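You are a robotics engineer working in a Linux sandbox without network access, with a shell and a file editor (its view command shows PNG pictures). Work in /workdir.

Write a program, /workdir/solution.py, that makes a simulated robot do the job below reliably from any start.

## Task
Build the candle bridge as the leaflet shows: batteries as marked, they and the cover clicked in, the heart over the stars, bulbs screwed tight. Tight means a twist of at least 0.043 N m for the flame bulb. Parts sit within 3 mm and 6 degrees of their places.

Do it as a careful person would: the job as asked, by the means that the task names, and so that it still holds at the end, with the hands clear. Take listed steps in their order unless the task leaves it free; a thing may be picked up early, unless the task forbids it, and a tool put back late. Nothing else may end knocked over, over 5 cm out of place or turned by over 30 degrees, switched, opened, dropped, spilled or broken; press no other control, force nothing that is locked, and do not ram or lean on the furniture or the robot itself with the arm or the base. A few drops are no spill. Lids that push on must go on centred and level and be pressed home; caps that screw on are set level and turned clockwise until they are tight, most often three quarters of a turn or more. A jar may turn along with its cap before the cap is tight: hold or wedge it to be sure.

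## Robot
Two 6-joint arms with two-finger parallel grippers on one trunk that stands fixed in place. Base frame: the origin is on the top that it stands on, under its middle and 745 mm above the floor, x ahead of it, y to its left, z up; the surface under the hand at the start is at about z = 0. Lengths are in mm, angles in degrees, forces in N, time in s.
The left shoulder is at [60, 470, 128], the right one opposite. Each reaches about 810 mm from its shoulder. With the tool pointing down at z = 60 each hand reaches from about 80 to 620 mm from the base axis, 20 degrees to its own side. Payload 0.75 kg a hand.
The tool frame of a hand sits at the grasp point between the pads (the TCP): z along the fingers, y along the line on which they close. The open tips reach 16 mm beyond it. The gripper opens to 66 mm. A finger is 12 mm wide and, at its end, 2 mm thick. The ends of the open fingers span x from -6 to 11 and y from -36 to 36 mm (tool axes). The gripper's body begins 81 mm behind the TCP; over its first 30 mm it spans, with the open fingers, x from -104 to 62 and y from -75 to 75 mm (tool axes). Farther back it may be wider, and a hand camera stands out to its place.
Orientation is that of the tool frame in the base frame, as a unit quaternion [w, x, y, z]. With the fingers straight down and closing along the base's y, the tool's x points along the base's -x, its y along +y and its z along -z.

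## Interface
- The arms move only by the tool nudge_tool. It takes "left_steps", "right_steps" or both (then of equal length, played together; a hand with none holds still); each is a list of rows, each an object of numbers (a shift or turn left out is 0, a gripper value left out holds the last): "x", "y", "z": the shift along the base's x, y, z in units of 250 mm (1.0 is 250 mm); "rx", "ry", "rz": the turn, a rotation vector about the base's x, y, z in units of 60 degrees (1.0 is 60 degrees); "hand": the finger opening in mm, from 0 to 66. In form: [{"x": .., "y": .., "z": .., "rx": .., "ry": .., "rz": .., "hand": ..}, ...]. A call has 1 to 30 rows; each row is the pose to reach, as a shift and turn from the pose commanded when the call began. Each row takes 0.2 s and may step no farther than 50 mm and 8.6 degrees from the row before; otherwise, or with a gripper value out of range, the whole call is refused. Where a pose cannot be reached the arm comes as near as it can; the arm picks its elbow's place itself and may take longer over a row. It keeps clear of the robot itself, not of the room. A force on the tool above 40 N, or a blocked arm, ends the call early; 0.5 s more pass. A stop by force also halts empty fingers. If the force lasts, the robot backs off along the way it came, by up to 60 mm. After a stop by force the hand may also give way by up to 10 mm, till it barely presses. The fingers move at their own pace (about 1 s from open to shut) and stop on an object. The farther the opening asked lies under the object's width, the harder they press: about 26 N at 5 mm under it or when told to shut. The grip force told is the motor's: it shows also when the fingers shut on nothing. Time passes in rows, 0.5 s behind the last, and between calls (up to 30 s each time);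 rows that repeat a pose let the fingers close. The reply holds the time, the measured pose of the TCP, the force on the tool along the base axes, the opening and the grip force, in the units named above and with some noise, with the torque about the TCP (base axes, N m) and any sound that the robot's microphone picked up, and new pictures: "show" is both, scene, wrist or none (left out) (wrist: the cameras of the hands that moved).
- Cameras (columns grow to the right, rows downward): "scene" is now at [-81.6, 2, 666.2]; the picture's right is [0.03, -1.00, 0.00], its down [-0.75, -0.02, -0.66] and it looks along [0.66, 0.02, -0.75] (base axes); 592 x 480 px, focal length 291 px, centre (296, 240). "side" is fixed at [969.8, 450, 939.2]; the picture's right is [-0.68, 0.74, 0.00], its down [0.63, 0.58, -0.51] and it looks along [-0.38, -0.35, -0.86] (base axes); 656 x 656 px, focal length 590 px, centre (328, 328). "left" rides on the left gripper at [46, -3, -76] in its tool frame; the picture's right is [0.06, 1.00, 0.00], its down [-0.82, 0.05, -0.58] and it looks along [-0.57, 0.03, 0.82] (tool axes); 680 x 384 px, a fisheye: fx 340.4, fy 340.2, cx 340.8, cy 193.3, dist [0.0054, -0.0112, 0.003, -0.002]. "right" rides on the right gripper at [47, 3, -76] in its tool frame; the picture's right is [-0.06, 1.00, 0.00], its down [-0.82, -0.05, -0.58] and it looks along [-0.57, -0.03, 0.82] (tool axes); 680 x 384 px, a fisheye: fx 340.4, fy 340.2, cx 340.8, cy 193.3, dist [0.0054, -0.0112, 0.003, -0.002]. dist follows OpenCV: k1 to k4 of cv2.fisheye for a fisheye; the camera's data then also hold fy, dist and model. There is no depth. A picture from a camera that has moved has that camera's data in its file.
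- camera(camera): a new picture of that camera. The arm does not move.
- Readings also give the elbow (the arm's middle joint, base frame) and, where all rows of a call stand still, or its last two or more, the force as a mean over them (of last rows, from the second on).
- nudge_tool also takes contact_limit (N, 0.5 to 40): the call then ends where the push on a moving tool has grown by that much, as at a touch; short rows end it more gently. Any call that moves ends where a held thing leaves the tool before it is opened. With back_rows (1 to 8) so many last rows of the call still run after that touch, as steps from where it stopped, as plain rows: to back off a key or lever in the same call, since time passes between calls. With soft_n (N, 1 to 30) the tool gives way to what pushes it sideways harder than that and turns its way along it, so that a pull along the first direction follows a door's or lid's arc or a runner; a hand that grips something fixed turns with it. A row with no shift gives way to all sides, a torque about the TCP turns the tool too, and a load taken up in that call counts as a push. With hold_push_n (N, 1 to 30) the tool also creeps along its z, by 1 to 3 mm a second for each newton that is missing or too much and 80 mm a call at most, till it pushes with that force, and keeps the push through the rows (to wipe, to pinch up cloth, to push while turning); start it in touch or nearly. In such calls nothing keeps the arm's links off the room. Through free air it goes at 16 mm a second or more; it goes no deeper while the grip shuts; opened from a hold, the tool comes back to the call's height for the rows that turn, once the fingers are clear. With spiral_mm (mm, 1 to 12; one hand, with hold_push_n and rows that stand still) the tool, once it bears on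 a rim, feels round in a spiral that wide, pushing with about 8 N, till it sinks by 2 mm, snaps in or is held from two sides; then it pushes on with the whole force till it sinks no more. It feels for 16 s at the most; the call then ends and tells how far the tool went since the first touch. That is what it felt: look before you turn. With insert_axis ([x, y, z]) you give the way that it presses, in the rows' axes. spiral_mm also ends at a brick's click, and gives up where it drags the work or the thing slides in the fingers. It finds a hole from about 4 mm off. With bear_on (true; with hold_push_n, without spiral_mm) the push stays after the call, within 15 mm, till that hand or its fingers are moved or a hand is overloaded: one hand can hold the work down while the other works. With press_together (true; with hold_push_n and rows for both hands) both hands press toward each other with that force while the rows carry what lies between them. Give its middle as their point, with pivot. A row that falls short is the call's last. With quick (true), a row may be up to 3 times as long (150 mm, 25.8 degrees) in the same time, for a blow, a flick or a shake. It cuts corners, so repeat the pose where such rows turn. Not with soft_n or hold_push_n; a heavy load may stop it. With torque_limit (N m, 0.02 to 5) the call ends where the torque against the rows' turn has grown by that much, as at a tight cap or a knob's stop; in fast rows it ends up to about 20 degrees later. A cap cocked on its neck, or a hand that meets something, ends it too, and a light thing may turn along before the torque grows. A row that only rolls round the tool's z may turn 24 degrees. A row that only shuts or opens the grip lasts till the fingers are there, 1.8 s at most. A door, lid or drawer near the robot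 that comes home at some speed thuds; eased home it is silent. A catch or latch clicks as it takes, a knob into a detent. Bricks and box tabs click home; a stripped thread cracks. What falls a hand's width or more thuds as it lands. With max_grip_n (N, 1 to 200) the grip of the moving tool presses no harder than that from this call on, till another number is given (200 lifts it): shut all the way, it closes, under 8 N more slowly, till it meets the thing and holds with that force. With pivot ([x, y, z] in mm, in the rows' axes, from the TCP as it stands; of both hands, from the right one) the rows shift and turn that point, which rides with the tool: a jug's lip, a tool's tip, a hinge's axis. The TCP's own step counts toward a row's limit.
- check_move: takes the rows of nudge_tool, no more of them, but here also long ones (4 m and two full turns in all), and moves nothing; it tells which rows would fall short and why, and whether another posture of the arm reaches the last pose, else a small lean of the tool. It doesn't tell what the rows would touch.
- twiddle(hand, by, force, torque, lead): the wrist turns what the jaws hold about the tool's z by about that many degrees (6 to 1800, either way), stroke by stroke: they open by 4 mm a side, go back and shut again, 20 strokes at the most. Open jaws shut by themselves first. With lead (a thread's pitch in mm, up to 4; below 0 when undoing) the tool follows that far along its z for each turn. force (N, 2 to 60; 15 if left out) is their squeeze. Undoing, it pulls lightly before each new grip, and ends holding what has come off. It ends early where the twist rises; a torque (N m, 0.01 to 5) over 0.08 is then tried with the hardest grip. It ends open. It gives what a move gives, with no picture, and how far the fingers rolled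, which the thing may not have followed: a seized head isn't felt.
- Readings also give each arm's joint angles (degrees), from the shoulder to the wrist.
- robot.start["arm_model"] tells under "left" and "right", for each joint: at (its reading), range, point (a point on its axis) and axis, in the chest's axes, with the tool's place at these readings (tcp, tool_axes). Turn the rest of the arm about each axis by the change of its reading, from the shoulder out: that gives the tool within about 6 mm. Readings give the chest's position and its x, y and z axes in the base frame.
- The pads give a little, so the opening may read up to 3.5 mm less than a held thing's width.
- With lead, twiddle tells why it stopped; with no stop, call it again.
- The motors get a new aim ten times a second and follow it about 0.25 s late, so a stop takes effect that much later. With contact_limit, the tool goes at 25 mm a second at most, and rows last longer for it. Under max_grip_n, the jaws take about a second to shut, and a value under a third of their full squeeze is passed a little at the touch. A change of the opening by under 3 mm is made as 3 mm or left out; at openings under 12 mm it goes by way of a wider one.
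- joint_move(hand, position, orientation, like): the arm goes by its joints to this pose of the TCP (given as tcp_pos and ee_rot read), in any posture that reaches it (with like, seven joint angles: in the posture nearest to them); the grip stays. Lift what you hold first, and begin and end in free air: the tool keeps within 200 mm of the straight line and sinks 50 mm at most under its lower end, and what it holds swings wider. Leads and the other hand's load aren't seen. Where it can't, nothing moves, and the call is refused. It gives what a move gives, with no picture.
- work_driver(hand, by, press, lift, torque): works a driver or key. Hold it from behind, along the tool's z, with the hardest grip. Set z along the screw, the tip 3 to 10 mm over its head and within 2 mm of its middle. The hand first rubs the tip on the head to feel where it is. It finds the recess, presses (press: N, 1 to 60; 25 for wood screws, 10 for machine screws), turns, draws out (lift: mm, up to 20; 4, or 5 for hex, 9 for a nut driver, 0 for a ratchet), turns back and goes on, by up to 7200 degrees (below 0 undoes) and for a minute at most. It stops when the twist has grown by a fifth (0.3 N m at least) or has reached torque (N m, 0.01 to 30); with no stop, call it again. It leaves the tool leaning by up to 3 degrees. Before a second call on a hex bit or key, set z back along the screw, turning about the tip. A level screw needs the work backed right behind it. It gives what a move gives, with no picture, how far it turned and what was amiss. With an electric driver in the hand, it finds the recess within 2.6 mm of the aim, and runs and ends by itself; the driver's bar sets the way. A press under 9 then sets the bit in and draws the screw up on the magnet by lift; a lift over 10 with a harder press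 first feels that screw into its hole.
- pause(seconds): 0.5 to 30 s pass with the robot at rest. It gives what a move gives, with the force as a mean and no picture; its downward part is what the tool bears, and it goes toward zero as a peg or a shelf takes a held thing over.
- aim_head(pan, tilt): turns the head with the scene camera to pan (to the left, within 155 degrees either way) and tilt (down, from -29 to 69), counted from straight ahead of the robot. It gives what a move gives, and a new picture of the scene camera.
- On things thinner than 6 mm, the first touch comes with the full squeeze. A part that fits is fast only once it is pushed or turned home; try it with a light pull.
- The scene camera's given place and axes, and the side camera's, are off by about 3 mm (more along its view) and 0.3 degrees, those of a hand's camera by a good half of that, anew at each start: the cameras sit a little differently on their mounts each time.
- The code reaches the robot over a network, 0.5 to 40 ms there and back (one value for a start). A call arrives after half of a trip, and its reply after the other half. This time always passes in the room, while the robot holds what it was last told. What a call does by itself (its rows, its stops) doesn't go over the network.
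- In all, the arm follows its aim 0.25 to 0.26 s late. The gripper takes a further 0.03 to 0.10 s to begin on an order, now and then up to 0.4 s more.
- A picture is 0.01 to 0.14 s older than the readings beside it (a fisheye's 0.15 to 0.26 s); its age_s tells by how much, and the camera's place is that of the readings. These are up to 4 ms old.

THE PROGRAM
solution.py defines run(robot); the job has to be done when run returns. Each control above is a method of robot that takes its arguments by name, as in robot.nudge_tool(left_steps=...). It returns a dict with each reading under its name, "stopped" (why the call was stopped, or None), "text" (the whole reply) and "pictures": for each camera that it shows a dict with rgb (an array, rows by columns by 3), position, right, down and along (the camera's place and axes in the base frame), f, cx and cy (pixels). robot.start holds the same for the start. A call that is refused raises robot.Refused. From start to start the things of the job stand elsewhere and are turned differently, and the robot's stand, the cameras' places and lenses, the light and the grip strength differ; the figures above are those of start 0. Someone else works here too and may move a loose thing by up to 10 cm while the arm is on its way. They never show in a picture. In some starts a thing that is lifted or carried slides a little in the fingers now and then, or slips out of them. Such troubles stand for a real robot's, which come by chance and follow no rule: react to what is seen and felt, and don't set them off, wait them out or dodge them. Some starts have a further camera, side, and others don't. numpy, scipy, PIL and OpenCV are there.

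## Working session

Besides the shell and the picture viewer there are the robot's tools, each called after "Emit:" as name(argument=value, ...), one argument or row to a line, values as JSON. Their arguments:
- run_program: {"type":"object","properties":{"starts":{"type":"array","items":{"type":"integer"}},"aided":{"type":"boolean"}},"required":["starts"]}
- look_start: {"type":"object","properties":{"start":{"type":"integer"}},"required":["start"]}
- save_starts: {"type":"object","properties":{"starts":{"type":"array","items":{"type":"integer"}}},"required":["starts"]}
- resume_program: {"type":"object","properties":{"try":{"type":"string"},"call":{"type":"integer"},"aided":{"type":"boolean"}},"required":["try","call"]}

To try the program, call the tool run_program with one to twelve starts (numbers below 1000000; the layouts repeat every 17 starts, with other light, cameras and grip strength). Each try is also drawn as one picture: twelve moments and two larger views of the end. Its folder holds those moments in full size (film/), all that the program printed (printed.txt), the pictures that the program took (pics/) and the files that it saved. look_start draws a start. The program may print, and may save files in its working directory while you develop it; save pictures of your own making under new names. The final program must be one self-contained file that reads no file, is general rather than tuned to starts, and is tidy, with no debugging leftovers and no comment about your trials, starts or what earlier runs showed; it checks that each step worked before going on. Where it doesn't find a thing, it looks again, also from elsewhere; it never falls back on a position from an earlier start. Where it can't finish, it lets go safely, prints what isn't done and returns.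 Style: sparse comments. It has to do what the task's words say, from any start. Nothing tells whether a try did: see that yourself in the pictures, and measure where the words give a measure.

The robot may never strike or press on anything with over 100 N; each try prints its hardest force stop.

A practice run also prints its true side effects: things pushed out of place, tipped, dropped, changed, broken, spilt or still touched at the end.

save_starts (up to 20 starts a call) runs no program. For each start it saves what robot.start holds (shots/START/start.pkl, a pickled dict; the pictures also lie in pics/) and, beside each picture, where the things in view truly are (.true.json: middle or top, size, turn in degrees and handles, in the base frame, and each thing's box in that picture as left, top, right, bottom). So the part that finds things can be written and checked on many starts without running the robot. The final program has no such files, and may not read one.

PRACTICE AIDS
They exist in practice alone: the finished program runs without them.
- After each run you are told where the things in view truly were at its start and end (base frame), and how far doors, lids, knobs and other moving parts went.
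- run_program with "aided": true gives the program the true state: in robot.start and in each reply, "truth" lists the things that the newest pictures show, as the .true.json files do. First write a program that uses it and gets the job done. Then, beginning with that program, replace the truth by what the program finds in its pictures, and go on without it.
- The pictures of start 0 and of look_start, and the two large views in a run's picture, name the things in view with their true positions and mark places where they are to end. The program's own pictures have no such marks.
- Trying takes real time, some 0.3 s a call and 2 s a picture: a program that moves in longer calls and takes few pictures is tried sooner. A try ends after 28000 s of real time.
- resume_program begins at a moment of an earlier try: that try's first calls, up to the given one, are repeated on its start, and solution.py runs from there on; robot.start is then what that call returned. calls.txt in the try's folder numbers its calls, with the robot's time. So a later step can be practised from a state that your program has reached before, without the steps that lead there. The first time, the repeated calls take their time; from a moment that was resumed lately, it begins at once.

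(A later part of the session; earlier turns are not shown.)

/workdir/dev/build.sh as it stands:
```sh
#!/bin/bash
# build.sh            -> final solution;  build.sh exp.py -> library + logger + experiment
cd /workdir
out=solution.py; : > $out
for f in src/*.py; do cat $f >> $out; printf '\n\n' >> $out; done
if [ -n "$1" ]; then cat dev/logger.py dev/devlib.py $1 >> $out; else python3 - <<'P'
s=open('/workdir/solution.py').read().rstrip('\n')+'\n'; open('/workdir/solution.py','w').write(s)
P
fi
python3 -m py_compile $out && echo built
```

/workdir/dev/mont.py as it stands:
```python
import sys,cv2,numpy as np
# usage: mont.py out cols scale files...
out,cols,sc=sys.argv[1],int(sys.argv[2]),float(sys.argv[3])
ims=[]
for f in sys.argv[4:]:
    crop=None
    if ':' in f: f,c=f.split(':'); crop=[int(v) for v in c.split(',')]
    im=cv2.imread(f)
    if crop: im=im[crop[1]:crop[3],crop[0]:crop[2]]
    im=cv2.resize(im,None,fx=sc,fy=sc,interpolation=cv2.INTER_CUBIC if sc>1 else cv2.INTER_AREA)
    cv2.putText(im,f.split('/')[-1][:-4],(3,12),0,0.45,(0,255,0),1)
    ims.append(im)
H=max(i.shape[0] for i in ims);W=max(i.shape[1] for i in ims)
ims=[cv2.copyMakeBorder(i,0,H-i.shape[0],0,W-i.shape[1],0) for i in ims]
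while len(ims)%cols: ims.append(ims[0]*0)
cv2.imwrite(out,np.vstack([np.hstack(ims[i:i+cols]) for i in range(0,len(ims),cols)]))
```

```bash
cd /workdir; cat src/10_geom.py src/35_find.py; cp -r src old/src_041; dev/build.sh; awk 'length>120' solution.py | wc -l; python3 -m pyflakes solution.py 2>&1 | head; wc -l solution.py
```

```text
"""Builds the advent candle bridge: batteries, cover, arch, drip rings, sleeves, bulbs.

Parts are located by fitting their edges in the hand cameras. The same fits calibrate each arm, whose
readings are off by degrees. Lengths are in mm and angles in degrees; poses are 4x4 matrices.
"""
from functools import partial
from itertools import product

import cv2
import numpy as np
from scipy.ndimage import gaussian_filter1d
from scipy.spatial import ConvexHull
from scipy.spatial.transform import Rotation

X, Y, Z = np.eye(3)
RAD = np.pi / 180


class Trouble(Exception):
    """A step went wrong in a way that calls for a fresh look."""


class OutOfReach(Trouble):
    """No posture of an arm serves."""


# ---------------------------------------------------------------- geometry

def unit(v):
    return v / (np.linalg.norm(v, axis=-1, keepdims=True) + 1e-12)


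def norm(v):
    return float(np.linalg.norm(v))


def wrap(angle):
    return (angle + 180) % 360 - 180


def heading(v):
    return np.degrees(np.arctan2(v[1], v[0]))


def angle_between(a, b):
    return np.degrees(np.arccos(np.clip(unit(a) @ unit(b), -1, 1)))


def at(x=0., y=0., z=0.):
    T = np.eye(4)
    T[:3, 3] = x, y, z
    return T


def turn(vector):
    T = np.eye(4)
    T[:3, :3] = cv2.Rodrigues(np.asarray(vector, float) * RAD)[0]
    return T


def flat(x, y, z, yaw):
    return at(x, y, z) @ turn(Z * yaw)


def pos(T):
    return T[:3, 3].copy()


def yaw_of(T):
    return heading(T[:3, 0])


def lean_of(T):
    return angle_between(T[:3, 2], Z)


def rotvec(T):
    return Rotation.from_matrix(T[:3, :3]).as_rotvec(degrees=True)


def inv(T):
    return np.linalg.inv(T)


def carry(T, points):
    return np.asarray(points, float) @ T[:3, :3].T + T[:3, 3]


def shifted(T, shift):
    return at(*shift) @ T


def up(T, height):
    return shifted(T, Z * height)


def level(T):
    return flat(*pos(T), yaw_of(T))


def upright(T):
    """T turned the shortest way that makes its z vertical."""
    return twisted(T, np.r_[0, 0, 0, unit(np.cross(T[:3, 2], Z)) * lean_of(T)])


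def twisted(T, twist, about=None):
    """T turned by twist[3:] about a point (its own origin by default), then shifted by twist[:3]."""
    about = pos(T) if about is None else about
    return at(*(about + twist[:3])) @ turn(twist[3:]) @ at(*-about) @ T


def twist_between(A, B):
    return np.r_[pos(B) - pos(A), rotvec(B @ inv(A))]


def lever(r):
    """Maps a twist about a point to the same twist about the point r further on."""
    A = np.eye(6)
    A[:3, 3:] = np.cross(np.eye(3), r).T * RAD
    return A


def downward(yaw, tilt=0., toward=None):
    """Fingers down with the camera facing yaw; the tips are swung out by tilt toward a heading."""
    toward = yaw if toward is None else toward
    return turn(Z * toward) @ turn(-Y * tilt) @ turn(Z * (yaw - toward)) @ turn(Y * 180)

# ---------------------------------------------------------------- finding things by colour

# For each thing: a colour, and the height, length and width of the patch that has it.
PATCHES = {'plinth': ('red', 30, 336, 90), 'tray': ('green', 8, 340, 250), 'leaflet': ('pale', 0, 188, 420),
           'battery': ('blue', 13, 36, 26), 'cover': ('grey', 6, 190, 60), 'arch': ('gold', 183, 16, 16),
           'ring': ('gold', 6, 34, 34), 'sleeve': ('white', 30, 30, 30), 'bulb': ('gold', 22, 24, 24),
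           'fallen sleeve': ('white', 11, 65, 22), 'fallen bulb': ('gold', 10, 36, 19)}
# The pose of each small thing over the ground under its patch.
RESTS = {'battery': at(z=13), 'cover': at(z=4), 'arch': at(z=18.5), 'ring': at(), 'sleeve': at(), 'bulb': at(),
         'fallen sleeve': at(-32.5, 0, 10.9) @ turn(Y * 90), 'fallen bulb': at(-25, 0, 9.7) @ turn(Y * 90)}
# The further spins and pitches at which a fallen thing may lie.
TUMBLES = {'battery': [(180, 0), (0, 45), (180, 45), (0, -45), (180, -45), (0, -90)], 'fallen bulb': [(180, 0)]}


def coloured(log, name):
    """Which pixels (log R, G, B) have a thing's colour."""
    warm, yellow, light = log[..., 0] - log[..., 1], log[..., 1] - log[..., 2], log.mean(-1)
    return {'red': (warm > .48) & (yellow < .62 * warm),
            'green': (warm < .01) & (yellow > .08) & (yellow < .5),
            'blue': (warm < .04) & (yellow < -.04),
            'gold': (yellow > .6) & (warm < .8 * yellow),
            'grey': (abs(warm - .07) < .08) & (abs(yellow - .08) < .11) & (light > 3.7) & (light < 4.9),
            'pale': (abs(warm - .07) < .09) & (yellow < .28) & (yellow > .03),
            'white': (abs(warm - .07) < .09) & (yellow < .28) & (yellow > .03) & (light > 4.6)}[name]


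def scan(view, kind, yaws, xs, ys, count=1, ground=None, cell=4.):
    """The level poses at which a thing's patch best covers its colour, each with how well it does."""
    colour, height, long, wide = PATCHES[kind]
    points = np.stack(np.meshgrid(np.arange(*xs, cell), np.arange(*ys, cell), [height]), -1)[:, :, 0]
    if ground:
        points[..., 2] += ground(points)
    mask = coloured(view.sample(view.log, view.project(points)), colour)
    mask[mask] = view.clear(carry(inv(view.pose), points[mask]))
    r = int(np.hypot(long, wide) / 2 / cell) + 6
    grid = np.stack(np.meshgrid(*[np.arange(-r, r + 1) * cell] * 2), -1)
    scores = []
    for yaw in yaws:
        out = (abs(grid @ turn(Z * yaw)[:2, :2]) - (long / 2, wide / 2)).max(-1)
        kernel = (out < 0) / (out < 0).sum() - .25 * ((out >= 0) & (out < 20)) / ((out >= 0) & (out < 20)).sum()
        scores.append(cv2.filter2D(mask.astype(np.float32), -1, kernel, borderType=cv2.BORDER_CONSTANT))
    scores, found = np.array(scores), []
    for _ in range(count):
        k, *i = np.unravel_index(scores.argmax(), scores.shape)
        point = points[tuple(i)]
        found.append((flat(*point - Z * height, yaws[k]), scores[k][tuple(i)]))
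        scores[:, np.linalg.norm((points - point)[..., :2], axis=-1) < wide] = 0
    return found


def contrast(view, mix, T, these, those):
    """How much more of a mix of colours some points of a thing show than others."""
    tints = []
    for points in (carry(T, these), carry(T, those)):
        points = points[view.clear(carry(inv(view.pose), points))]
        if not len(points):
            raise Trouble('a marking is hidden')
        tints.append(np.median(view.sample(view.log, view.project(points)[None])[0] @ MIXES[mix]))
    return tints[0] - tints[1]


def lattice(xs, ys, zs):
    return np.stack(np.meshgrid(xs, ys, zs), -1).reshape(-1, 3)
built
0
python3.13: No module named pyflakes
2146 solution.py
```

```bash
cd /workdir; (python3 dev/mock2.py 0,6 > tmp/m1.txt 2>&1 & python3 dev/mock3.py 0,6 > tmp/m2.txt 2>&1; wait); tail -c 1200 tmp/m1.txt; echo; tail -c 1800 tmp/m2.txt
```

```text
0 b1w:1 b1r:1 b1t:1 b2w:1 b2r:0 b2t:1 b3w:2 b3w:2 b3r:0 b3a:1 cra:1 cra:0 cra:0 cra:1
6 b1w:1 b1r:0 b1t:1 b2w:2 b2r:0 b2t:1 b3w:2 b3w:2 b3r:0 b3a:1 cra:0 cra:0 cra:0 cra:0

0 b2w:1 b2t:1 cra:0 cra:0 cra:0 cra:0 cra:0 cra:1 cra:0 cra:0 cra:0 cra:0 cra:0 cra:1
6 b2w:1 b2t:1 cra:0 cra:0 cra:0 cra:0 cra:0 cra:0 cra:0 cra:0 cra:0 cra:0 cra:0 cra:0
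```

Emit:
run_program(
  starts=[87,88,89,90,91,92,93,94,95,96,97,98],
)

```text
start 87: the program ran to its end; ended at 2461 s after 1460 calls; force stops 0; side effects: none; picture: runs/041_start87/film.png
truly, at the start (base frame, mm): candle plinth middle [479.0, 62.0, 21.0], turned 93.0 degrees; stepped arch middle [478.0, -337.0, 101.0], turned -180.0 degrees; drip ring middle [598.0, 320.0, 10.0], turned 90.0 degrees; candle sleeve middle [598.0, 395.0, 37.0], turned 90.0 degrees; drip ring middle [534.0, 320.0, 10.0], turned 90.0 degrees; candle sleeve middle [534.0, 395.0, 37.0], turned 90.0 degrees; drip ring middle [470.0, 320.0, 10.0], turned 90.0 degrees; candle sleeve middle [470.0, 395.0, 37.0], turned 90.0 degrees; drip ring middle [406.0, 320.0, 10.0], turned 90.0 degrees; candle sleeve middle [406.0, 395.0, 37.0], turned 90.0 degrees; drip ring middle [342.0, 320.0, 10.0], turned 90.0 degrees; candle sleeve middle [342.0, 395.0, 37.0], turned 90.0 degrees; blue battery middle [594.0, -177.0, 17.0], turned 90.0 degrees; blue battery middle [524.0, -177.0, 17.0], turned 90.0 degrees; blue battery middle [454.0, -177.0, 17.0], turned 90.0 degrees; battery cover middle [478.0, -260.0, 15.0], turned -180.0 degrees
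truly, at the end (base frame, mm): candle plinth middle [327.0, 51.0, 21.0], turned 88.0 degrees; stepped arch middle [327.0, 51.0, 121.0], turned 88.0 degrees; drip ring middle [326.0, 52.0, 153.0], turned 20.0 degrees; candle sleeve middle [326.0, 51.0, 183.0], turned 9.0 degrees; drip ring middle [324.0, -8.0, 118.0], turned 12.0 degrees; candle sleeve middle [324.0, -8.0, 148.0], turned 14.0 degrees; drip ring middle [329.0, 112.0, 118.0], turned 20.0 degrees; candle sleeve middle [328.0, 112.0, 148.0], turned 21.0 degrees; drip ring middle [322.0, -68.0, 83.0], turned 12.0 degrees; candle sleeve middle [322.0, -68.0, 113.0], turned 10.0 degrees; drip ring middle [331.0, 171.0, 83.0], turned 20.0 degrees; candle sleeve middle [331.0, 172.0, 113.0], turned 21.0 degrees; blue battery middle [329.0, 112.0, 21.0], turned 88.0 degrees; blue battery middle [327.0, 51.0, 21.0], turned 88.0 degrees; blue battery middle [325.0, -10.0, 21.0], turned 88.0 degrees; battery cover middle [327.0, 51.0, 48.0], turned 88.0 degrees
the candle bridge is built

start 88: the program ran to its end; ended at 2367 s after 1375 calls; force stops 0; side effects: none; picture: runs/041_start88/film.png
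truly, at the start (base frame, mm): candle plinth middle [484.0, 70.0, 21.0], turned 92.0 degrees; stepped arch middle [477.0, -339.0, 101.0], turned -178.0 degrees; drip ring middle [613.0, 328.0, 10.0], turned 91.0 degrees; candle sleeve middle [611.0, 403.0, 37.0], turned 91.0 degrees; drip ring middle [549.0, 327.0, 10.0], turned 91.0 degrees; candle sleeve middle [547.0, 402.0, 37.0], turned 91.0 degrees; drip ring middle [485.0, 326.0, 10.0], turned 91.0 degrees; candle sleeve middle [483.0, 400.0, 37.0], turned 91.0 degrees; drip ring middle [421.0, 324.0, 10.0], turned 91.0 degrees; candle sleeve middle [419.0, 399.0, 37.0], turned 91.0 degrees; drip ring middle [357.0, 323.0, 10.0], turned 91.0 degrees; candle sleeve middle [355.0, 398.0, 37.0], turned 91.0 degrees; blue battery middle [587.0, -174.0, 17.0], turned 92.0 degrees; blue battery middle [517.0, -177.0, 17.0], turned 92.0 degrees; blue battery middle [447.0, -180.0, 17.0], turned 92.0 degrees; battery cover middle [474.0, -262.0, 15.0], turned -178.0 degrees
truly, at the end (base frame, mm): candle plinth middle [317.0, 58.0, 21.0], turned 87.0 degrees; stepped arch middle [316.0, 59.0, 121.0], turned 87.0 degrees; drip ring middle [316.0, 59.0, 153.0], turned 17.0 degrees; candle sleeve middle [316.0, 58.0, 183.0], turned 20.0 degrees; drip ring middle [314.0, 0.0, 118.0], turned 12.0 degrees; candle sleeve middle [313.0, 0.0, 148.0], turned 23.0 degrees; drip ring middle [320.0, 119.0, 118.0], turned 21.0 degrees; candle sleeve middle [319.0, 119.0, 148.0], turned 26.0 degrees; drip ring middle [310.0, -60.0, 83.0], turned 15.0 degrees; candle sleeve middle [310.0, -60.0, 113.0], turned 25.0 degrees; drip ring middle [323.0, 179.0, 83.0], turned 21.0 degrees; candle sleeve middle [323.0, 179.0,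 113.0], turned 25.0 degrees; blue battery middle [320.0, 119.0, 21.0], turned 87.0 degrees; blue battery middle [317.0, 58.0, 21.0], turned 87.0 degrees; blue battery middle [313.0, -3.0, 21.0], turned 87.0 degrees; battery cover middle [317.0, 58.0, 48.0], turned 87.0 degrees
the candle bridge is built

start 89: the program ran to its end; ended at 2577 s after 1496 calls; force stops 0; side effects: none; picture: runs/041_start89/film.png
truly, at the start (base frame, mm): candle plinth middle [507.0, 51.0, 21.0], turned 110.0 degrees; stepped arch middle [483.0, -353.0, 101.0], turned -177.0 degrees; drip ring middle [601.0, 304.0, 10.0], turned 89.0 degrees; candle sleeve middle [602.0, 379.0, 37.0], turned 89.0 degrees; drip ring middle [537.0, 305.0, 10.0], turned 89.0 degrees; candle sleeve middle [538.0, 380.0, 37.0], turned 89.0 degrees; drip ring middle [473.0, 307.0, 10.0], turned 89.0 degrees; candle sleeve middle [474.0, 382.0, 37.0], turned 89.0 degrees; drip ring middle [409.0, 308.0, 10.0], turned 89.0 degrees; candle sleeve middle [410.0, 383.0, 37.0], turned 89.0 degrees; drip ring middle [345.0, 309.0, 10.0], turned 89.0 degrees; candle sleeve middle [346.0, 384.0, 37.0], turned 89.0 degrees; blue battery middle [591.0, -187.0, 17.0], turned 93.0 degrees; blue battery middle [521.0, -191.0, 17.0], turned 93.0 degrees; blue battery middle [451.0, -194.0, 17.0], turned 93.0 degrees; battery cover middle [479.0, -276.0, 15.0], turned -177.0 degrees
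truly, at the end (base frame, mm): candle plinth middle [328.0, 46.0, 21.0], turned 85.0 degrees; stepped arch middle [328.0, 46.0, 121.0], turned 85.0 degrees; drip ring middle [328.0, 46.0, 153.0], turned 21.0 degrees; candle sleeve middle [327.0, 46.0, 183.0], turned 17.0 degrees; drip ring middle [322.0, -13.0, 118.0], turned 13.0 degrees; candle sleeve middle [322.0, -13.0, 148.0], turned 34.0 degrees; drip ring middle [333.0, 106.0, 118.0], turned 20.0 degrees; candle sleeve middle [333.0, 106.0, 148.0], turned 23.0 degrees; drip ring middle [316.0, -73.0, 83.0], turned 5.0 degrees; candle sleeve middle [317.0, -73.0, 113.0], turned 27.0 degrees; drip ring middle [339.0, 166.0, 83.0], turned 21.0 degrees; candle sleeve middle [339.0, 166.0, 113.0], turned 20.0 degrees; blue battery middle [334.0, 106.0, 21.0], turned 84.0 degrees; blue battery middle [328.0, 46.0, 21.0], turned 85.0 degrees; blue battery middle [323.0, -15.0, 21.0], turned 85.0 degrees; battery cover middle [328.0, 46.0, 48.0], turned 85.0 degrees
tightening bulb 3: the bulb came out of its socket
the candle bridge is built

start 90: the program ran to its end; ended at 2485 s after 1475 calls; force stops 0; side effects: none; picture: runs/041_start90/film.png
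truly, at the start (base frame, mm): candle plinth middle [449.0, 59.0, 21.0], turned 79.0 degrees; stepped arch middle [491.0, -349.0, 101.0], turned -177.0 degrees; drip ring middle [611.0, 314.0, 10.0], turned 89.0 degrees; candle sleeve middle [613.0, 389.0, 37.0], turned 89.0 degrees; drip ring middle [547.0, 316.0, 10.0], turned 89.0 degrees; candle sleeve middle [549.0, 391.0, 37.0], turned 89.0 degrees; drip ring middle [483.0, 317.0, 10.0], turned 89.0 degrees; candle sleeve middle [485.0, 392.0, 37.0], turned 89.0 degrees; drip ring middle [419.0, 319.0, 10.0], turned 89.0 degrees; candle sleeve middle [421.0, 394.0, 37.0], turned 89.0 degrees; drip ring middle [355.0, 321.0, 10.0], turned 89.0 degrees; candle sleeve middle [357.0, 396.0, 37.0], turned 89.0 degrees; blue battery middle [597.0, -182.0, 17.0], turned 93.0 degrees; blue battery middle [527.0, -186.0, 17.0], turned 93.0 degrees; blue battery middle [457.0, -190.0, 17.0], turned 93.0 degrees; battery cover middle [486.0, -272.0, 15.0], turned -177.0 degrees
truly, at the end (base frame, mm): candle plinth middle [313.0, 52.0, 21.0], turned 86.0 degrees; stepped arch middle [313.0, 53.0, 121.0], turned 86.0 degrees; drip ring middle [313.0, 52.0, 153.0], turned 12.0 degrees; candle sleeve middle [312.0, 52.0, 183.0], turned 30.0 degrees; drip ring middle [309.0, -7.0, 118.0], turned -35.0 degrees; candle sleeve middle [309.0, -7.0, 148.0], turned 26.0 degrees; drip ring middle [317.0, 112.0, 118.0], turned -10.0 degrees; candle sleeve middle [316.0, 113.0, 148.0], turned 20.0 degrees; drip ring middle [305.0, -67.0, 83.0], turned 26.0 degrees; candle sleeve middle [305.0, -67.0, 113.0], turned 11.0 degrees; drip ring middle [321.0, 172.0, 83.0], turned 64.0 degrees; candle sleeve middle [320.0, 172.0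, 113.0], turned 20.0 degrees; blue battery middle [317.0, 113.0, 21.0], turned 86.0 degrees; blue battery middle [313.0, 52.0, 21.0], turned 86.0 degrees; blue battery middle [309.0, -9.0, 21.0], turned 86.0 degrees; battery cover middle [313.0, 52.0, 48.0], turned 86.0 degrees
cover: the cover did not click in
the candle bridge is built

start 91: the program ran to its end; ended at 2436 s after 1422 calls; force stops 0; side effects: none; picture: runs/041_start91/film.png
truly, at the start (base frame, mm): candle plinth middle [491.0, 79.0, 21.0], turned 98.0 degrees; stepped arch middle [484.0, -327.0, 101.0], turned 179.0 degrees; drip ring middle [603.0, 321.0, 10.0], turned 89.0 degrees; candle sleeve middle [603.0, 396.0, 37.0], turned 89.0 degrees; drip ring middle [539.0, 322.0, 10.0], turned 89.0 degrees; candle sleeve middle [539.0, 397.0, 37.0], turned 89.0 degrees; drip ring middle [475.0, 323.0, 10.0], turned 89.0 degrees; candle sleeve middle [475.0, 398.0, 37.0], turned 89.0 degrees; drip ring middle [411.0, 324.0, 10.0], turned 89.0 degrees; candle sleeve middle [411.0, 399.0, 37.0], turned 89.0 degrees; drip ring middle [347.0, 324.0, 10.0], turned 89.0 degrees; candle sleeve middle [347.0, 399.0, 37.0], turned 89.0 degrees; blue battery middle [603.0, -169.0, 17.0], turned 89.0 degrees; blue battery middle [533.0, -168.0, 17.0], turned 89.0 degrees; blue battery middle [463.0, -167.0, 17.0], turned 89.0 degrees; battery cover middle [486.0, -250.0, 15.0], turned 179.0 degrees
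truly, at the end (base frame, mm): candle plinth middle [323.0, 72.0, 21.0], turned 93.0 degrees; stepped arch middle [323.0, 73.0, 121.0], turned 93.0 degrees; drip ring middle [323.0, 73.0, 153.0], turned 19.0 degrees; candle sleeve middle [323.0, 73.0, 183.0], turned 28.0 degrees; drip ring middle [326.0, 13.0, 118.0], turned 13.0 degrees; candle sleeve middle [326.0, 13.0, 148.0], turned 21.0 degrees; drip ring middle [320.0, 132.0, 118.0], turned 20.0 degrees; candle sleeve middle [321.0, 133.0, 148.0], turned 20.0 degrees; drip ring middle [328.0, -47.0, 83.0], turned 13.0 degrees; candle sleeve middle [328.0, -47.0, 113.0], turned 28.0 degrees; drip ring middle [317.0, 193.0, 83.0], turned 20.0 degrees; candle sleeve middle [317.0, 193.0, 113.0], turned 16.0 degrees; blue battery middle [320.0, 133.0, 21.0], turned 92.0 degrees; blue battery middle [323.0, 72.0, 21.0], turned 93.0 degrees; blue battery middle [326.0, 11.0, 21.0], turned 93.0 degrees; battery cover middle [323.0, 72.0, 48.0], turned 93.0 degrees
the candle bridge is built

start 92: the program ran to its end; ended at 2729 s after 1588 calls; force stops 0; side effects: none; picture: runs/041_start92/film.png
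truly, at the start (base frame, mm): candle plinth middle [501.0, 65.0, 21.0], turned 90.0 degrees; stepped arch middle [470.0, -340.0, 101.0], turned -180.0 degrees; drip ring middle [602.0, 318.0, 10.0], turned 92.0 degrees; candle sleeve middle [599.0, 393.0, 37.0], turned 92.0 degrees; drip ring middle [538.0, 316.0, 10.0], turned 92.0 degrees; candle sleeve middle [535.0, 391.0, 37.0], turned 92.0 degrees; drip ring middle [474.0, 314.0, 10.0], turned 92.0 degrees; candle sleeve middle [471.0, 389.0, 37.0], turned 92.0 degrees; drip ring middle [410.0, 311.0, 10.0], turned 92.0 degrees; candle sleeve middle [407.0, 386.0, 37.0], turned 92.0 degrees; drip ring middle [346.0, 309.0, 10.0], turned 92.0 degrees; candle sleeve middle [343.0, 384.0, 37.0], turned 92.0 degrees; blue battery middle [586.0, -180.0, 17.0], turned 90.0 degrees; blue battery middle [516.0, -180.0, 17.0], turned 90.0 degrees; blue battery middle [446.0, -180.0, 17.0], turned 90.0 degrees; battery cover middle [470.0, -263.0, 15.0], turned -180.0 degrees
truly, at the end (base frame, mm): candle plinth middle [315.0, 53.0, 21.0], turned 89.0 degrees; stepped arch middle [315.0, 53.0, 121.0], turned 89.0 degrees; drip ring middle [315.0, 53.0, 153.0], turned 16.0 degrees; candle sleeve middle [314.0, 53.0, 183.0], turned 22.0 degrees; drip ring middle [314.0, -6.0, 118.0], turned 14.0 degrees; candle sleeve middle [314.0, -6.0, 148.0], turned 22.0 degrees; drip ring middle [316.0, 113.0, 118.0], turned 20.0 degrees; candle sleeve middle [316.0, 113.0, 148.0], turned 23.0 degrees; drip ring middle [313.0, -66.0, 83.0], turned 6.0 degrees; candle sleeve middle [313.0, -66.0, 113.0], turned 15.0 degrees; drip ring middle [317.0, 173.0, 83.0], turned 22.0 degrees; candle sleeve middle [317.0, 173.0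, 113.0], turned 4.0 degrees; blue battery middle [316.0, 114.0, 21.0], turned 89.0 degrees; blue battery middle [315.0, 53.0, 21.0], turned 89.0 degrees; blue battery middle [314.0, -8.0, 21.0], turned 89.0 degrees; battery cover middle [315.0, 53.0, 48.0], turned 89.0 degrees
the candle bridge is built

start 93: the program ran to its end; ended at 2598 s after 1507 calls; force stops 0; side effects: none; picture: runs/041_start93/film.png
truly, at the start (base frame, mm): candle plinth middle [436.0, 68.0, 21.0], turned 85.0 degrees; stepped arch middle [480.0, -335.0, 101.0], turned 178.0 degrees; drip ring middle [602.0, 313.0, 10.0], turned 87.0 degrees; candle sleeve middle [605.0, 387.0, 37.0], turned 87.0 degrees; drip ring middle [538.0, 315.0, 10.0], turned 87.0 degrees; candle sleeve middle [541.0, 390.0, 37.0], turned 87.0 degrees; drip ring middle [474.0, 318.0, 10.0], turned 87.0 degrees; candle sleeve middle [477.0, 393.0, 37.0], turned 87.0 degrees; drip ring middle [410.0, 321.0, 10.0], turned 87.0 degrees; candle sleeve middle [413.0, 396.0, 37.0], turned 87.0 degrees; drip ring middle [346.0, 324.0, 10.0], turned 87.0 degrees; candle sleeve middle [349.0, 399.0, 37.0], turned 87.0 degrees; blue battery middle [601.0, -178.0, 17.0], turned 88.0 degrees; blue battery middle [531.0, -176.0, 17.0], turned 88.0 degrees; blue battery middle [461.0, -174.0, 17.0], turned 88.0 degrees; battery cover middle [482.0, -258.0, 15.0], turned 178.0 degrees
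truly, at the end (base frame, mm): candle plinth middle [306.0, 76.0, 21.0], turned 90.0 degrees; stepped arch middle [306.0, 75.0, 121.0], turned 90.0 degrees; drip ring middle [306.0, 76.0, 153.0], turned 20.0 degrees; candle sleeve middle [306.0, 75.0, 183.0], turned 28.0 degrees; drip ring middle [306.0, 16.0, 118.0], turned 11.0 degrees; candle sleeve middle [305.0, 15.0, 148.0], turned 23.0 degrees; drip ring middle [307.0, 136.0, 118.0], turned 20.0 degrees; candle sleeve middle [306.0, 135.0, 148.0], turned 23.0 degrees; drip ring middle [306.0, -44.0, 83.0], turned 17.0 degrees; candle sleeve middle [306.0, -44.0, 113.0], turned 19.0 degrees; drip ring middle [306.0, 195.0, 83.0], turned 10.0 degrees; candle sleeve middle [306.0, 195.0, 113.0], turned -9.0 degrees; blue battery middle [306.0, 137.0, 22.0], turned 89.0 degrees; blue battery middle [306.0, 76.0, 21.0], turned 90.0 degrees; blue battery middle [306.0, 15.0, 21.0], turned 90.0 degrees; battery cover middle [306.0, 76.0, 48.0], turned 90.0 degrees
plinth: the plinth is not where it was
the candle bridge is built

start 94: the program ran to its end; ended at 2507 s after 1444 calls; force stops 0; side effects: none; picture: runs/041_start94/film.png
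truly, at the start (base frame, mm): candle plinth middle [502.0, 78.0, 21.0], turned 85.0 degrees; stepped arch middle [464.0, -334.0, 101.0], turned 178.0 degrees; drip ring middle [602.0, 336.0, 10.0], turned 92.0 degrees; candle sleeve middle [599.0, 411.0, 37.0], turned 92.0 degrees; drip ring middle [538.0, 333.0, 10.0], turned 92.0 degrees; candle sleeve middle [535.0, 408.0, 37.0], turned 92.0 degrees; drip ring middle [474.0, 331.0, 10.0], turned 92.0 degrees; candle sleeve middle [471.0, 406.0, 37.0], turned 92.0 degrees; drip ring middle [410.0, 328.0, 10.0], turned 92.0 degrees; candle sleeve middle [407.0, 403.0, 37.0], turned 92.0 degrees; drip ring middle [346.0, 326.0, 10.0], turned 92.0 degrees; candle sleeve middle [343.0, 401.0, 37.0], turned 92.0 degrees; blue battery middle [586.0, -179.0, 17.0], turned 88.0 degrees; blue battery middle [516.0, -176.0, 17.0], turned 88.0 degrees; blue battery middle [446.0, -173.0, 17.0], turned 88.0 degrees; battery cover middle [467.0, -257.0, 15.0], turned 178.0 degrees
truly, at the end (base frame, mm): candle plinth middle [305.0, 62.0, 21.0], turned 92.0 degrees; stepped arch middle [304.0, 63.0, 121.0], turned 92.0 degrees; drip ring middle [304.0, 63.0, 153.0], turned 12.0 degrees; candle sleeve middle [305.0, 63.0, 183.0], turned 6.0 degrees; drip ring middle [306.0, 3.0, 118.0], turned 13.0 degrees; candle sleeve middle [306.0, 3.0, 148.0], turned 12.0 degrees; drip ring middle [303.0, 123.0, 118.0], turned 21.0 degrees; candle sleeve middle [302.0, 123.0, 148.0], turned 19.0 degrees; drip ring middle [308.0, -56.0, 83.0], turned 13.0 degrees; candle sleeve middle [308.0, -56.0, 113.0], turned 12.0 degrees; drip ring middle [300.0, 183.0, 83.0], turned 19.0 degrees; candle sleeve middle [300.0, 183.0, 113.0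], turned 20.0 degrees; blue battery middle [303.0, 123.0, 21.0], turned 92.0 degrees; blue battery middle [305.0, 62.0, 21.0], turned 92.0 degrees; blue battery middle [307.0, 1.0, 21.0], turned 92.0 degrees; battery cover middle [305.0, 62.0, 48.0], turned 92.0 degrees
the candle bridge is built

start 95: the program ran to its end; ended at 690 s after 373 calls; force stops 0; side effects: none; picture: runs/041_start95/film.png
truly, at the start (base frame, mm): candle plinth middle [423.0, 65.0, 21.0], turned 83.0 degrees; stepped arch middle [474.0, -346.0, 101.0], turned -178.0 degrees; drip ring middle [614.0, 331.0, 10.0], turned 94.0 degrees; candle sleeve middle [609.0, 406.0, 37.0], turned 94.0 degrees; drip ring middle [551.0, 326.0, 10.0], turned 94.0 degrees; candle sleeve middle [545.0, 401.0, 37.0], turned 94.0 degrees; drip ring middle [487.0, 321.0, 10.0], turned 94.0 degrees; candle sleeve middle [481.0, 396.0, 37.0], turned 94.0 degrees; drip ring middle [423.0, 317.0, 10.0], turned 94.0 degrees; candle sleeve middle [417.0, 391.0, 37.0], turned 94.0 degrees; drip ring middle [359.0, 312.0, 10.0], turned 94.0 degrees; candle sleeve middle [354.0, 387.0, 37.0], turned 94.0 degrees; blue battery middle [585.0, -182.0, 17.0], turned 92.0 degrees; blue battery middle [515.0, -184.0, 17.0], turned 92.0 degrees; blue battery middle [445.0, -187.0, 17.0], turned 92.0 degrees; battery cover middle [471.0, -269.0, 15.0], turned -178.0 degrees
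truly, at the end (base frame, mm): 
cover: the cover slipped out
cover: missed the cover
cover: missed the cover
cover: missed the cover
cover: missed the cover
cover: missed the cover
cover: missed the cover
cover: missed the cover
not done: cover and all steps after it

start 96: the program ran to its end; ended at 2610 s after 1487 calls; force stops 0; side effects: none; picture: runs/041_start96/film.png
truly, at the start (base frame, mm): candle plinth middle [516.0, 80.0, 21.0], turned 92.0 degrees; stepped arch middle [470.0, -340.0, 101.0], turned -180.0 degrees; drip ring middle [606.0, 336.0, 10.0], turned 92.0 degrees; candle sleeve middle [604.0, 411.0, 37.0], turned 92.0 degrees; drip ring middle [542.0, 334.0, 10.0], turned 92.0 degrees; candle sleeve middle [540.0, 409.0, 37.0], turned 92.0 degrees; drip ring middle [478.0, 332.0, 10.0], turned 92.0 degrees; candle sleeve middle [476.0, 407.0, 37.0], turned 92.0 degrees; drip ring middle [414.0, 330.0, 10.0], turned 92.0 degrees; candle sleeve middle [412.0, 405.0, 37.0], turned 92.0 degrees; drip ring middle [350.0, 328.0, 10.0], turned 92.0 degrees; candle sleeve middle [348.0, 403.0, 37.0], turned 92.0 degrees; blue battery middle [586.0, -180.0, 17.0], turned 90.0 degrees; blue battery middle [516.0, -180.0, 17.0], turned 90.0 degrees; blue battery middle [446.0, -180.0, 17.0], turned 90.0 degrees; battery cover middle [470.0, -263.0, 15.0], turned -180.0 degrees
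truly, at the end (base frame, mm): candle plinth middle [312.0, 83.0, 21.0], turned 92.0 degrees; stepped arch middle [312.0, 84.0, 121.0], turned 92.0 degrees; drip ring middle [312.0, 84.0, 153.0], turned 27.0 degrees; candle sleeve middle [312.0, 84.0, 183.0], turned 16.0 degrees; drip ring middle [314.0, 24.0, 118.0], turned 12.0 degrees; candle sleeve middle [313.0, 24.0, 148.0], turned 12.0 degrees; drip ring middle [311.0, 144.0, 118.0], turned 21.0 degrees; candle sleeve middle [310.0, 144.0, 148.0], turned 21.0 degrees; drip ring middle [315.0, -36.0, 83.0], turned 13.0 degrees; candle sleeve middle [316.0, -36.0, 113.0], turned 37.0 degrees; drip ring middle [310.0, 204.0, 83.0], turned 21.0 degrees; candle sleeve middle [310.0, 204.0, 113.0], turned 21.0 degrees; blue battery middle [311.0, 144.0, 21.0], turned 92.0 degrees; blue battery middle [312.0, 83.0, 21.0], turned 91.0 degrees; blue battery middle [314.0, 22.0, 21.0], turned 92.0 degrees; battery cover middle [312.0, 83.0, 48.0], turned 92.0 degrees
the candle bridge is built

start 97: the program ran to its end; ended at 2514 s after 1448 calls; force stops 0; side effects: none; picture: runs/041_start97/film.png
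truly, at the start (base frame, mm): candle plinth middle [462.0, 80.0, 21.0], turned 83.0 degrees; stepped arch middle [488.0, -335.0, 101.0], turned 178.0 degrees; drip ring middle [596.0, 325.0, 10.0], turned 89.0 degrees; candle sleeve middle [598.0, 400.0, 37.0], turned 89.0 degrees; drip ring middle [532.0, 326.0, 10.0], turned 89.0 degrees; candle sleeve middle [534.0, 401.0, 37.0], turned 89.0 degrees; drip ring middle [468.0, 327.0, 10.0], turned 89.0 degrees; candle sleeve middle [470.0, 402.0, 37.0], turned 89.0 degrees; drip ring middle [404.0, 329.0, 10.0], turned 89.0 degrees; candle sleeve middle [406.0, 404.0, 37.0], turned 89.0 degrees; drip ring middle [340.0, 330.0, 10.0], turned 89.0 degrees; candle sleeve middle [342.0, 405.0, 37.0], turned 89.0 degrees; blue battery middle [609.0, -179.0, 17.0], turned 88.0 degrees; blue battery middle [539.0, -177.0, 17.0], turned 88.0 degrees; blue battery middle [469.0, -175.0, 17.0], turned 88.0 degrees; battery cover middle [490.0, -259.0, 15.0], turned 178.0 degrees
truly, at the end (base frame, mm): candle plinth middle [324.0, 62.0, 21.0], turned 90.0 degrees; stepped arch middle [324.0, 62.0, 121.0], turned 90.0 degrees; drip ring middle [323.0, 63.0, 153.0], turned 19.0 degrees; candle sleeve middle [324.0, 62.0, 183.0], turned 18.0 degrees; drip ring middle [324.0, 3.0, 118.0], turned 9.0 degrees; candle sleeve middle [324.0, 3.0, 148.0], turned 22.0 degrees; drip ring middle [324.0, 122.0, 118.0], turned 19.0 degrees; candle sleeve middle [324.0, 122.0, 148.0], turned 13.0 degrees; drip ring middle [324.0, -57.0, 83.0], turned 12.0 degrees; candle sleeve middle [324.0, -57.0, 113.0], turned 27.0 degrees; drip ring middle [323.0, 183.0, 83.0], turned 20.0 degrees; candle sleeve middle [323.0, 183.0, 113.0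], turned 19.0 degrees; blue battery middle [323.0, 123.0, 21.0], turned 90.0 degrees; blue battery middle [324.0, 62.0, 21.0], turned 90.0 degrees; blue battery middle [324.0, 1.0, 21.0], turned 90.0 degrees; battery cover middle [324.0, 62.0, 48.0], turned 90.0 degrees
the candle bridge is built

start 98: the program ran to its end; ended at 2469 s after 1497 calls; force stops 0; side effects: none; picture: runs/041_start98/film.png
truly, at the start (base frame, mm): candle plinth middle [470.0, 70.0, 21.0], turned 90.0 degrees; stepped arch middle [493.0, -326.0, 101.0], turned -180.0 degrees; drip ring middle [614.0, 314.0, 10.0], turned 91.0 degrees; candle sleeve middle [612.0, 389.0, 37.0], turned 91.0 degrees; drip ring middle [550.0, 313.0, 10.0], turned 91.0 degrees; candle sleeve middle [548.0, 388.0, 37.0], turned 91.0 degrees; drip ring middle [486.0, 311.0, 10.0], turned 91.0 degrees; candle sleeve middle [484.0, 386.0, 37.0], turned 91.0 degrees; drip ring middle [422.0, 309.0, 10.0], turned 91.0 degrees; candle sleeve middle [420.0, 384.0, 37.0], turned 91.0 degrees; drip ring middle [358.0, 308.0, 10.0], turned 91.0 degrees; candle sleeve middle [356.0, 383.0, 37.0], turned 91.0 degrees; blue battery middle [608.0, -165.0, 17.0], turned 90.0 degrees; blue battery middle [538.0, -166.0, 17.0], turned 90.0 degrees; blue battery middle [468.0, -166.0, 17.0], turned 90.0 degrees; battery cover middle [492.0, -249.0, 15.0], turned -180.0 degrees
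truly, at the end (base frame, mm): candle plinth middle [308.0, 62.0, 21.0], turned 91.0 degrees; stepped arch middle [308.0, 62.0, 121.0], turned 90.0 degrees; drip ring middle [307.0, 63.0, 153.0], turned 11.0 degrees; candle sleeve middle [308.0, 63.0, 183.0], turned 8.0 degrees; drip ring middle [308.0, 3.0, 118.0], turned 12.0 degrees; candle sleeve middle [308.0, 3.0, 148.0], turned 12.0 degrees; drip ring middle [308.0, 123.0, 118.0], turned 19.0 degrees; candle sleeve middle [307.0, 122.0, 148.0], turned 21.0 degrees; drip ring middle [308.0, -57.0, 83.0], turned 11.0 degrees; candle sleeve middle [308.0, -57.0, 113.0], turned 11.0 degrees; drip ring middle [307.0, 183.0, 83.0], turned 19.0 degrees; candle sleeve middle [307.0, 183.0, 113.0], turned 18.0 degrees; blue battery middle [307.0, 123.0, 21.0], turned 90.0 degrees; blue battery middle [308.0, 62.0, 21.0], turned 91.0 degrees; blue battery middle [308.0, 1.0, 21.0], turned 91.0 degrees; battery cover middle [308.0, 62.0, 48.0], turned 90.0 degrees
the candle bridge is built
```

```bash
cd /workdir; cp solution.py old/solution_041.py; ls runs/041_start95 runs/041_start95/pics | head -80; cat dev/bulbs.py; ls runs/041_start87; ls runs/041_start87/pics | tail -12
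```

```text
runs/041_start95:
calls.txt
film
film.png
pics
printed.txt
solution.py

runs/041_start95/pics:
000_left.json
000_left.png
000_right.json
000_right.png
000_scene.json
000_scene.png
000_side.json
000_side.png
006_left.json
006_left.png
010_right.json
010_right.png
011_scene.json
011_scene.png
014_left.json
014_left.png
016_left.json
016_left.png
032_left.json
032_left.png
035_left.json
035_left.png
043_left.json
043_left.png
046_left.json
046_left.png
052_right.json
052_right.png
054_right.json
054_right.png
072_right.json
072_right.png
074_right.json
074_right.png
087_right.json
087_right.png
091_right.json
091_right.png
093_right.json
093_right.png
109_right.json
109_right.png
111_right.json
111_right.png
126_right.json
126_right.png
130_right.json
130_right.png
132_right.json
132_right.png
141_right.json
141_right.png
144_right.json
144_right.png
163_right.json
163_right.png
168_right.json
168_right.png
170_right.json
170_right.png
172_right.json
172_right.png
186_left.json
186_left.png
195_right.json
195_right.png
202_right.json
202_right.png
204_right.json
204_right.png
206_right.json
import sys,re
for run in sys.argv[1:]:
    cur=None; out=[]
    for l in open('/workdir/runs/%s/notes.txt'%run):
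        if l.startswith('STEP'):
            cur=l.strip() if 'tightening' in l else None
            if cur: out.append('\n'+run+' '+cur+': ')
        elif cur:
            m=re.match(r'\d+ roll (\S+) twist (\S+)',l)
            if m:
                a=float(m[1]); out.append(' |' if a<0 else ' %s%d'%('' if a>10 else '*',round(float(m[2])*100)))
            if 'TROUBLE' in l or 'STOPPED' in l or 'HEARD' in l: out.append(' <'+l.strip()[:90]+'>')
    print(''.join(out))
calls.txt
film
film.png
pics
printed.txt
solution.py
896_right.json
896_right.png
910_right.json
910_right.png
915_right.json
915_right.png
934_right.json
934_right.png
957_right.json
957_right.png
990_right.json
990_right.png
```

View /workdir/runs/041_start95/film.png

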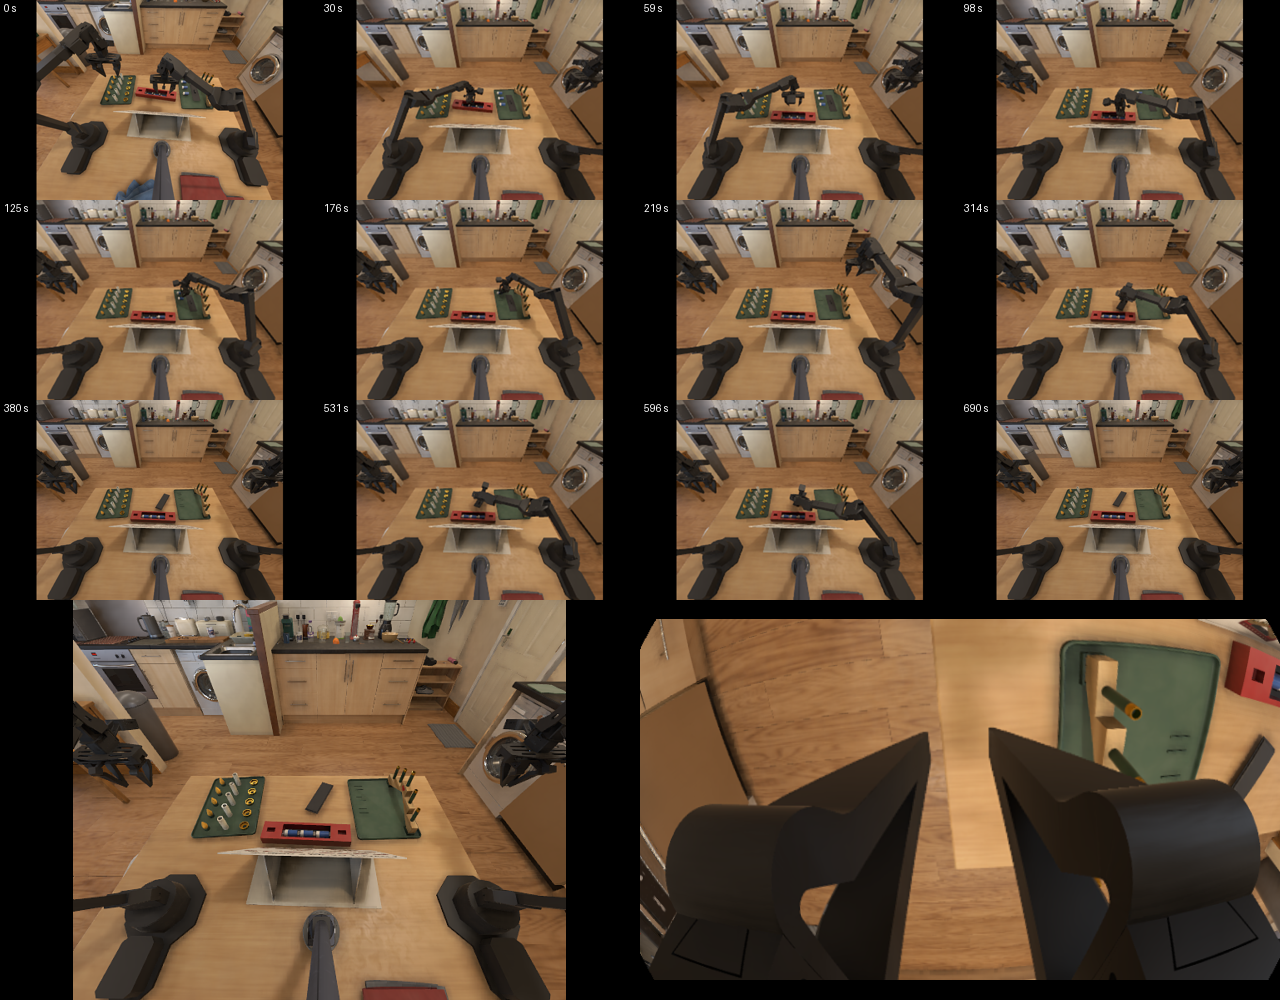

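```bash
cd /workdir; ls runs/041_start95/pics/*.png | tail -42 | xargs -n1 basename | tr '\n' ' '; sed -n 200,240p runs/041_start95/calls.txt | tr '\n' ';'; python3 dev/mont.py tmp/a.png 3 0.75 $(ls runs/041_start95/pics/2[0-5]*.png | head -15)
```

```text
093_right.png 109_right.png 111_right.png 126_right.png 130_right.png 132_right.png 141_right.png 144_right.png 163_right.png 168_right.png 170_right.png 172_right.png 186_left.png 195_right.png 202_right.png 204_right.png 206_right.png 209_right.png 233_right.png 239_right.png 241_right.png 258_scene.png 263_right.png 269_right.png 271_right.png 295_right.png 300_right.png 302_right.png 305_right.png 328_right.png 332_right.png 334_right.png 337_right.png 356_scene.png 361_right.png 365_right.png 367_right.png 370_right.png 393_right.png 397_right.png 399_right.png 401_right.png 200 350.9 s nudge_tool;201 352.2 s nudge_tool;202 352.3 s camera;203 354.8 s nudge_tool;204 354.8 s camera;205 356.6 s nudge_tool;206 358.3 s nudge_tool;207 359.4 s nudge_tool;208 360.6 s nudge_tool;209 361.7 s nudge_tool;210 362.8 s nudge_tool;211 363.9 s nudge_tool;212 365.1 s nudge_tool;213 366.6 s nudge_tool;214 367.3 s joint_move;215 368.6 s nudge_tool;216 369.4 s joint_move;217 371.4 s nudge_tool;218 373.3 s nudge_tool;219 379.4 s nudge_tool;220 380.4 s aim_head;221 385.5 s nudge_tool;222 390.0 s nudge_tool;223 390.9 s nudge_tool;224 393.5 s nudge_tool;225 393.5 s camera;226 398.7 s nudge_tool;227 403.2 s nudge_tool;228 407.7 s nudge_tool;229 409.0 s nudge_tool;230 409.1 s camera;231 411.1 s nudge_tool;232 411.2 s camera;233 413.0 s nudge_tool;234 414.1 s nudge_tool;235 415.2 s nudge_tool;236 417.0 s nudge_tool;237 418.1 s nudge_tool;238 419.2 s nudge_tool;239 420.4 s nudge_tool;240 421.5 s nudge_tool;
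```

View /workdir/tmp/a.png

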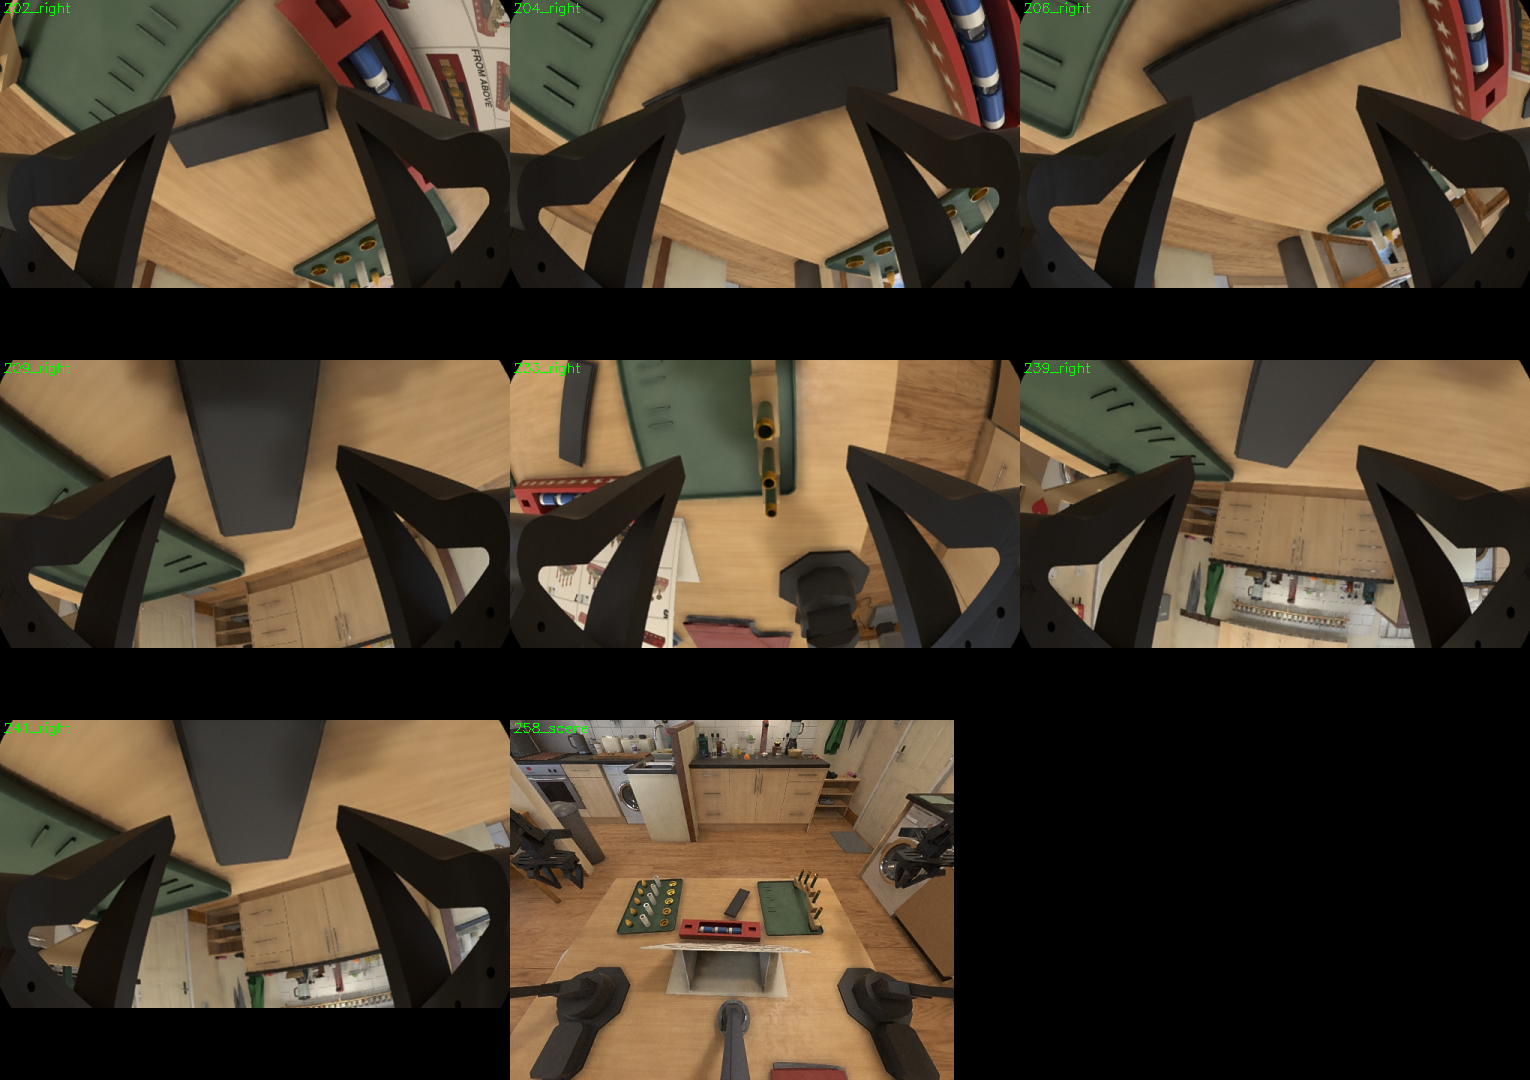

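```bash
cd /workdir; python3 - <<'E'
import cv2,glob,numpy as np
rows=[]
for s in (87,88,89,90,91,92,93,94,96,97,98):
    d=f'runs/041_start{s}/'
    f=sorted(glob.glob(d+'pics/*_left.png'),key=lambda p:int(p.split('/')[-1].split('_')[0]))
    a=cv2.imread(f[-2])[::-1,::-1]; a=(255*(a/255.)**.8).astype(np.uint8)[90:384,130:560]
    b=cv2.imread(d+'film.png')[770:870,245:375]; b=cv2.resize(b,(330,294),interpolation=cv2.INTER_CUBIC)
    im=np.hstack([a,b]); cv2.putText(im,str(s),(5,20),0,.7,(0,255,0),2); rows.append(im)
rows.append(rows[0]*0)
cv2.imwrite('tmp/a.png',np.vstack([np.hstack(rows[i:i+2]) for i in range(0,12,2)]))
E
for d in runs/0[1-9][0-9]_*; do [ -f $d/notes.txt ] || continue; grep -q "drops\|DEVDROP\|DEVPULL" $d/notes.txt && continue; grep -H "TROUBLE.*slipped out" $d/notes.txt | sed 's/notes.txt//; s/runs.//; s/TROUBLE//' | cut -c1-110; done
```

```text
031_start39/:87  send<follow<glide<go the battery slipped out
031_start39/:230  send<follow<travel<bring the arch slipped out
031_start47/:56  send<follow<travel<fit_cell the battery slipped out
034_start53/:156  send<follow<travel<fit_cover the cover slipped out
034_start57/:107  send<follow<travel<fit_cell the battery slipped out
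034_start62/:97  send<follow<glide<go the battery slipped out
```

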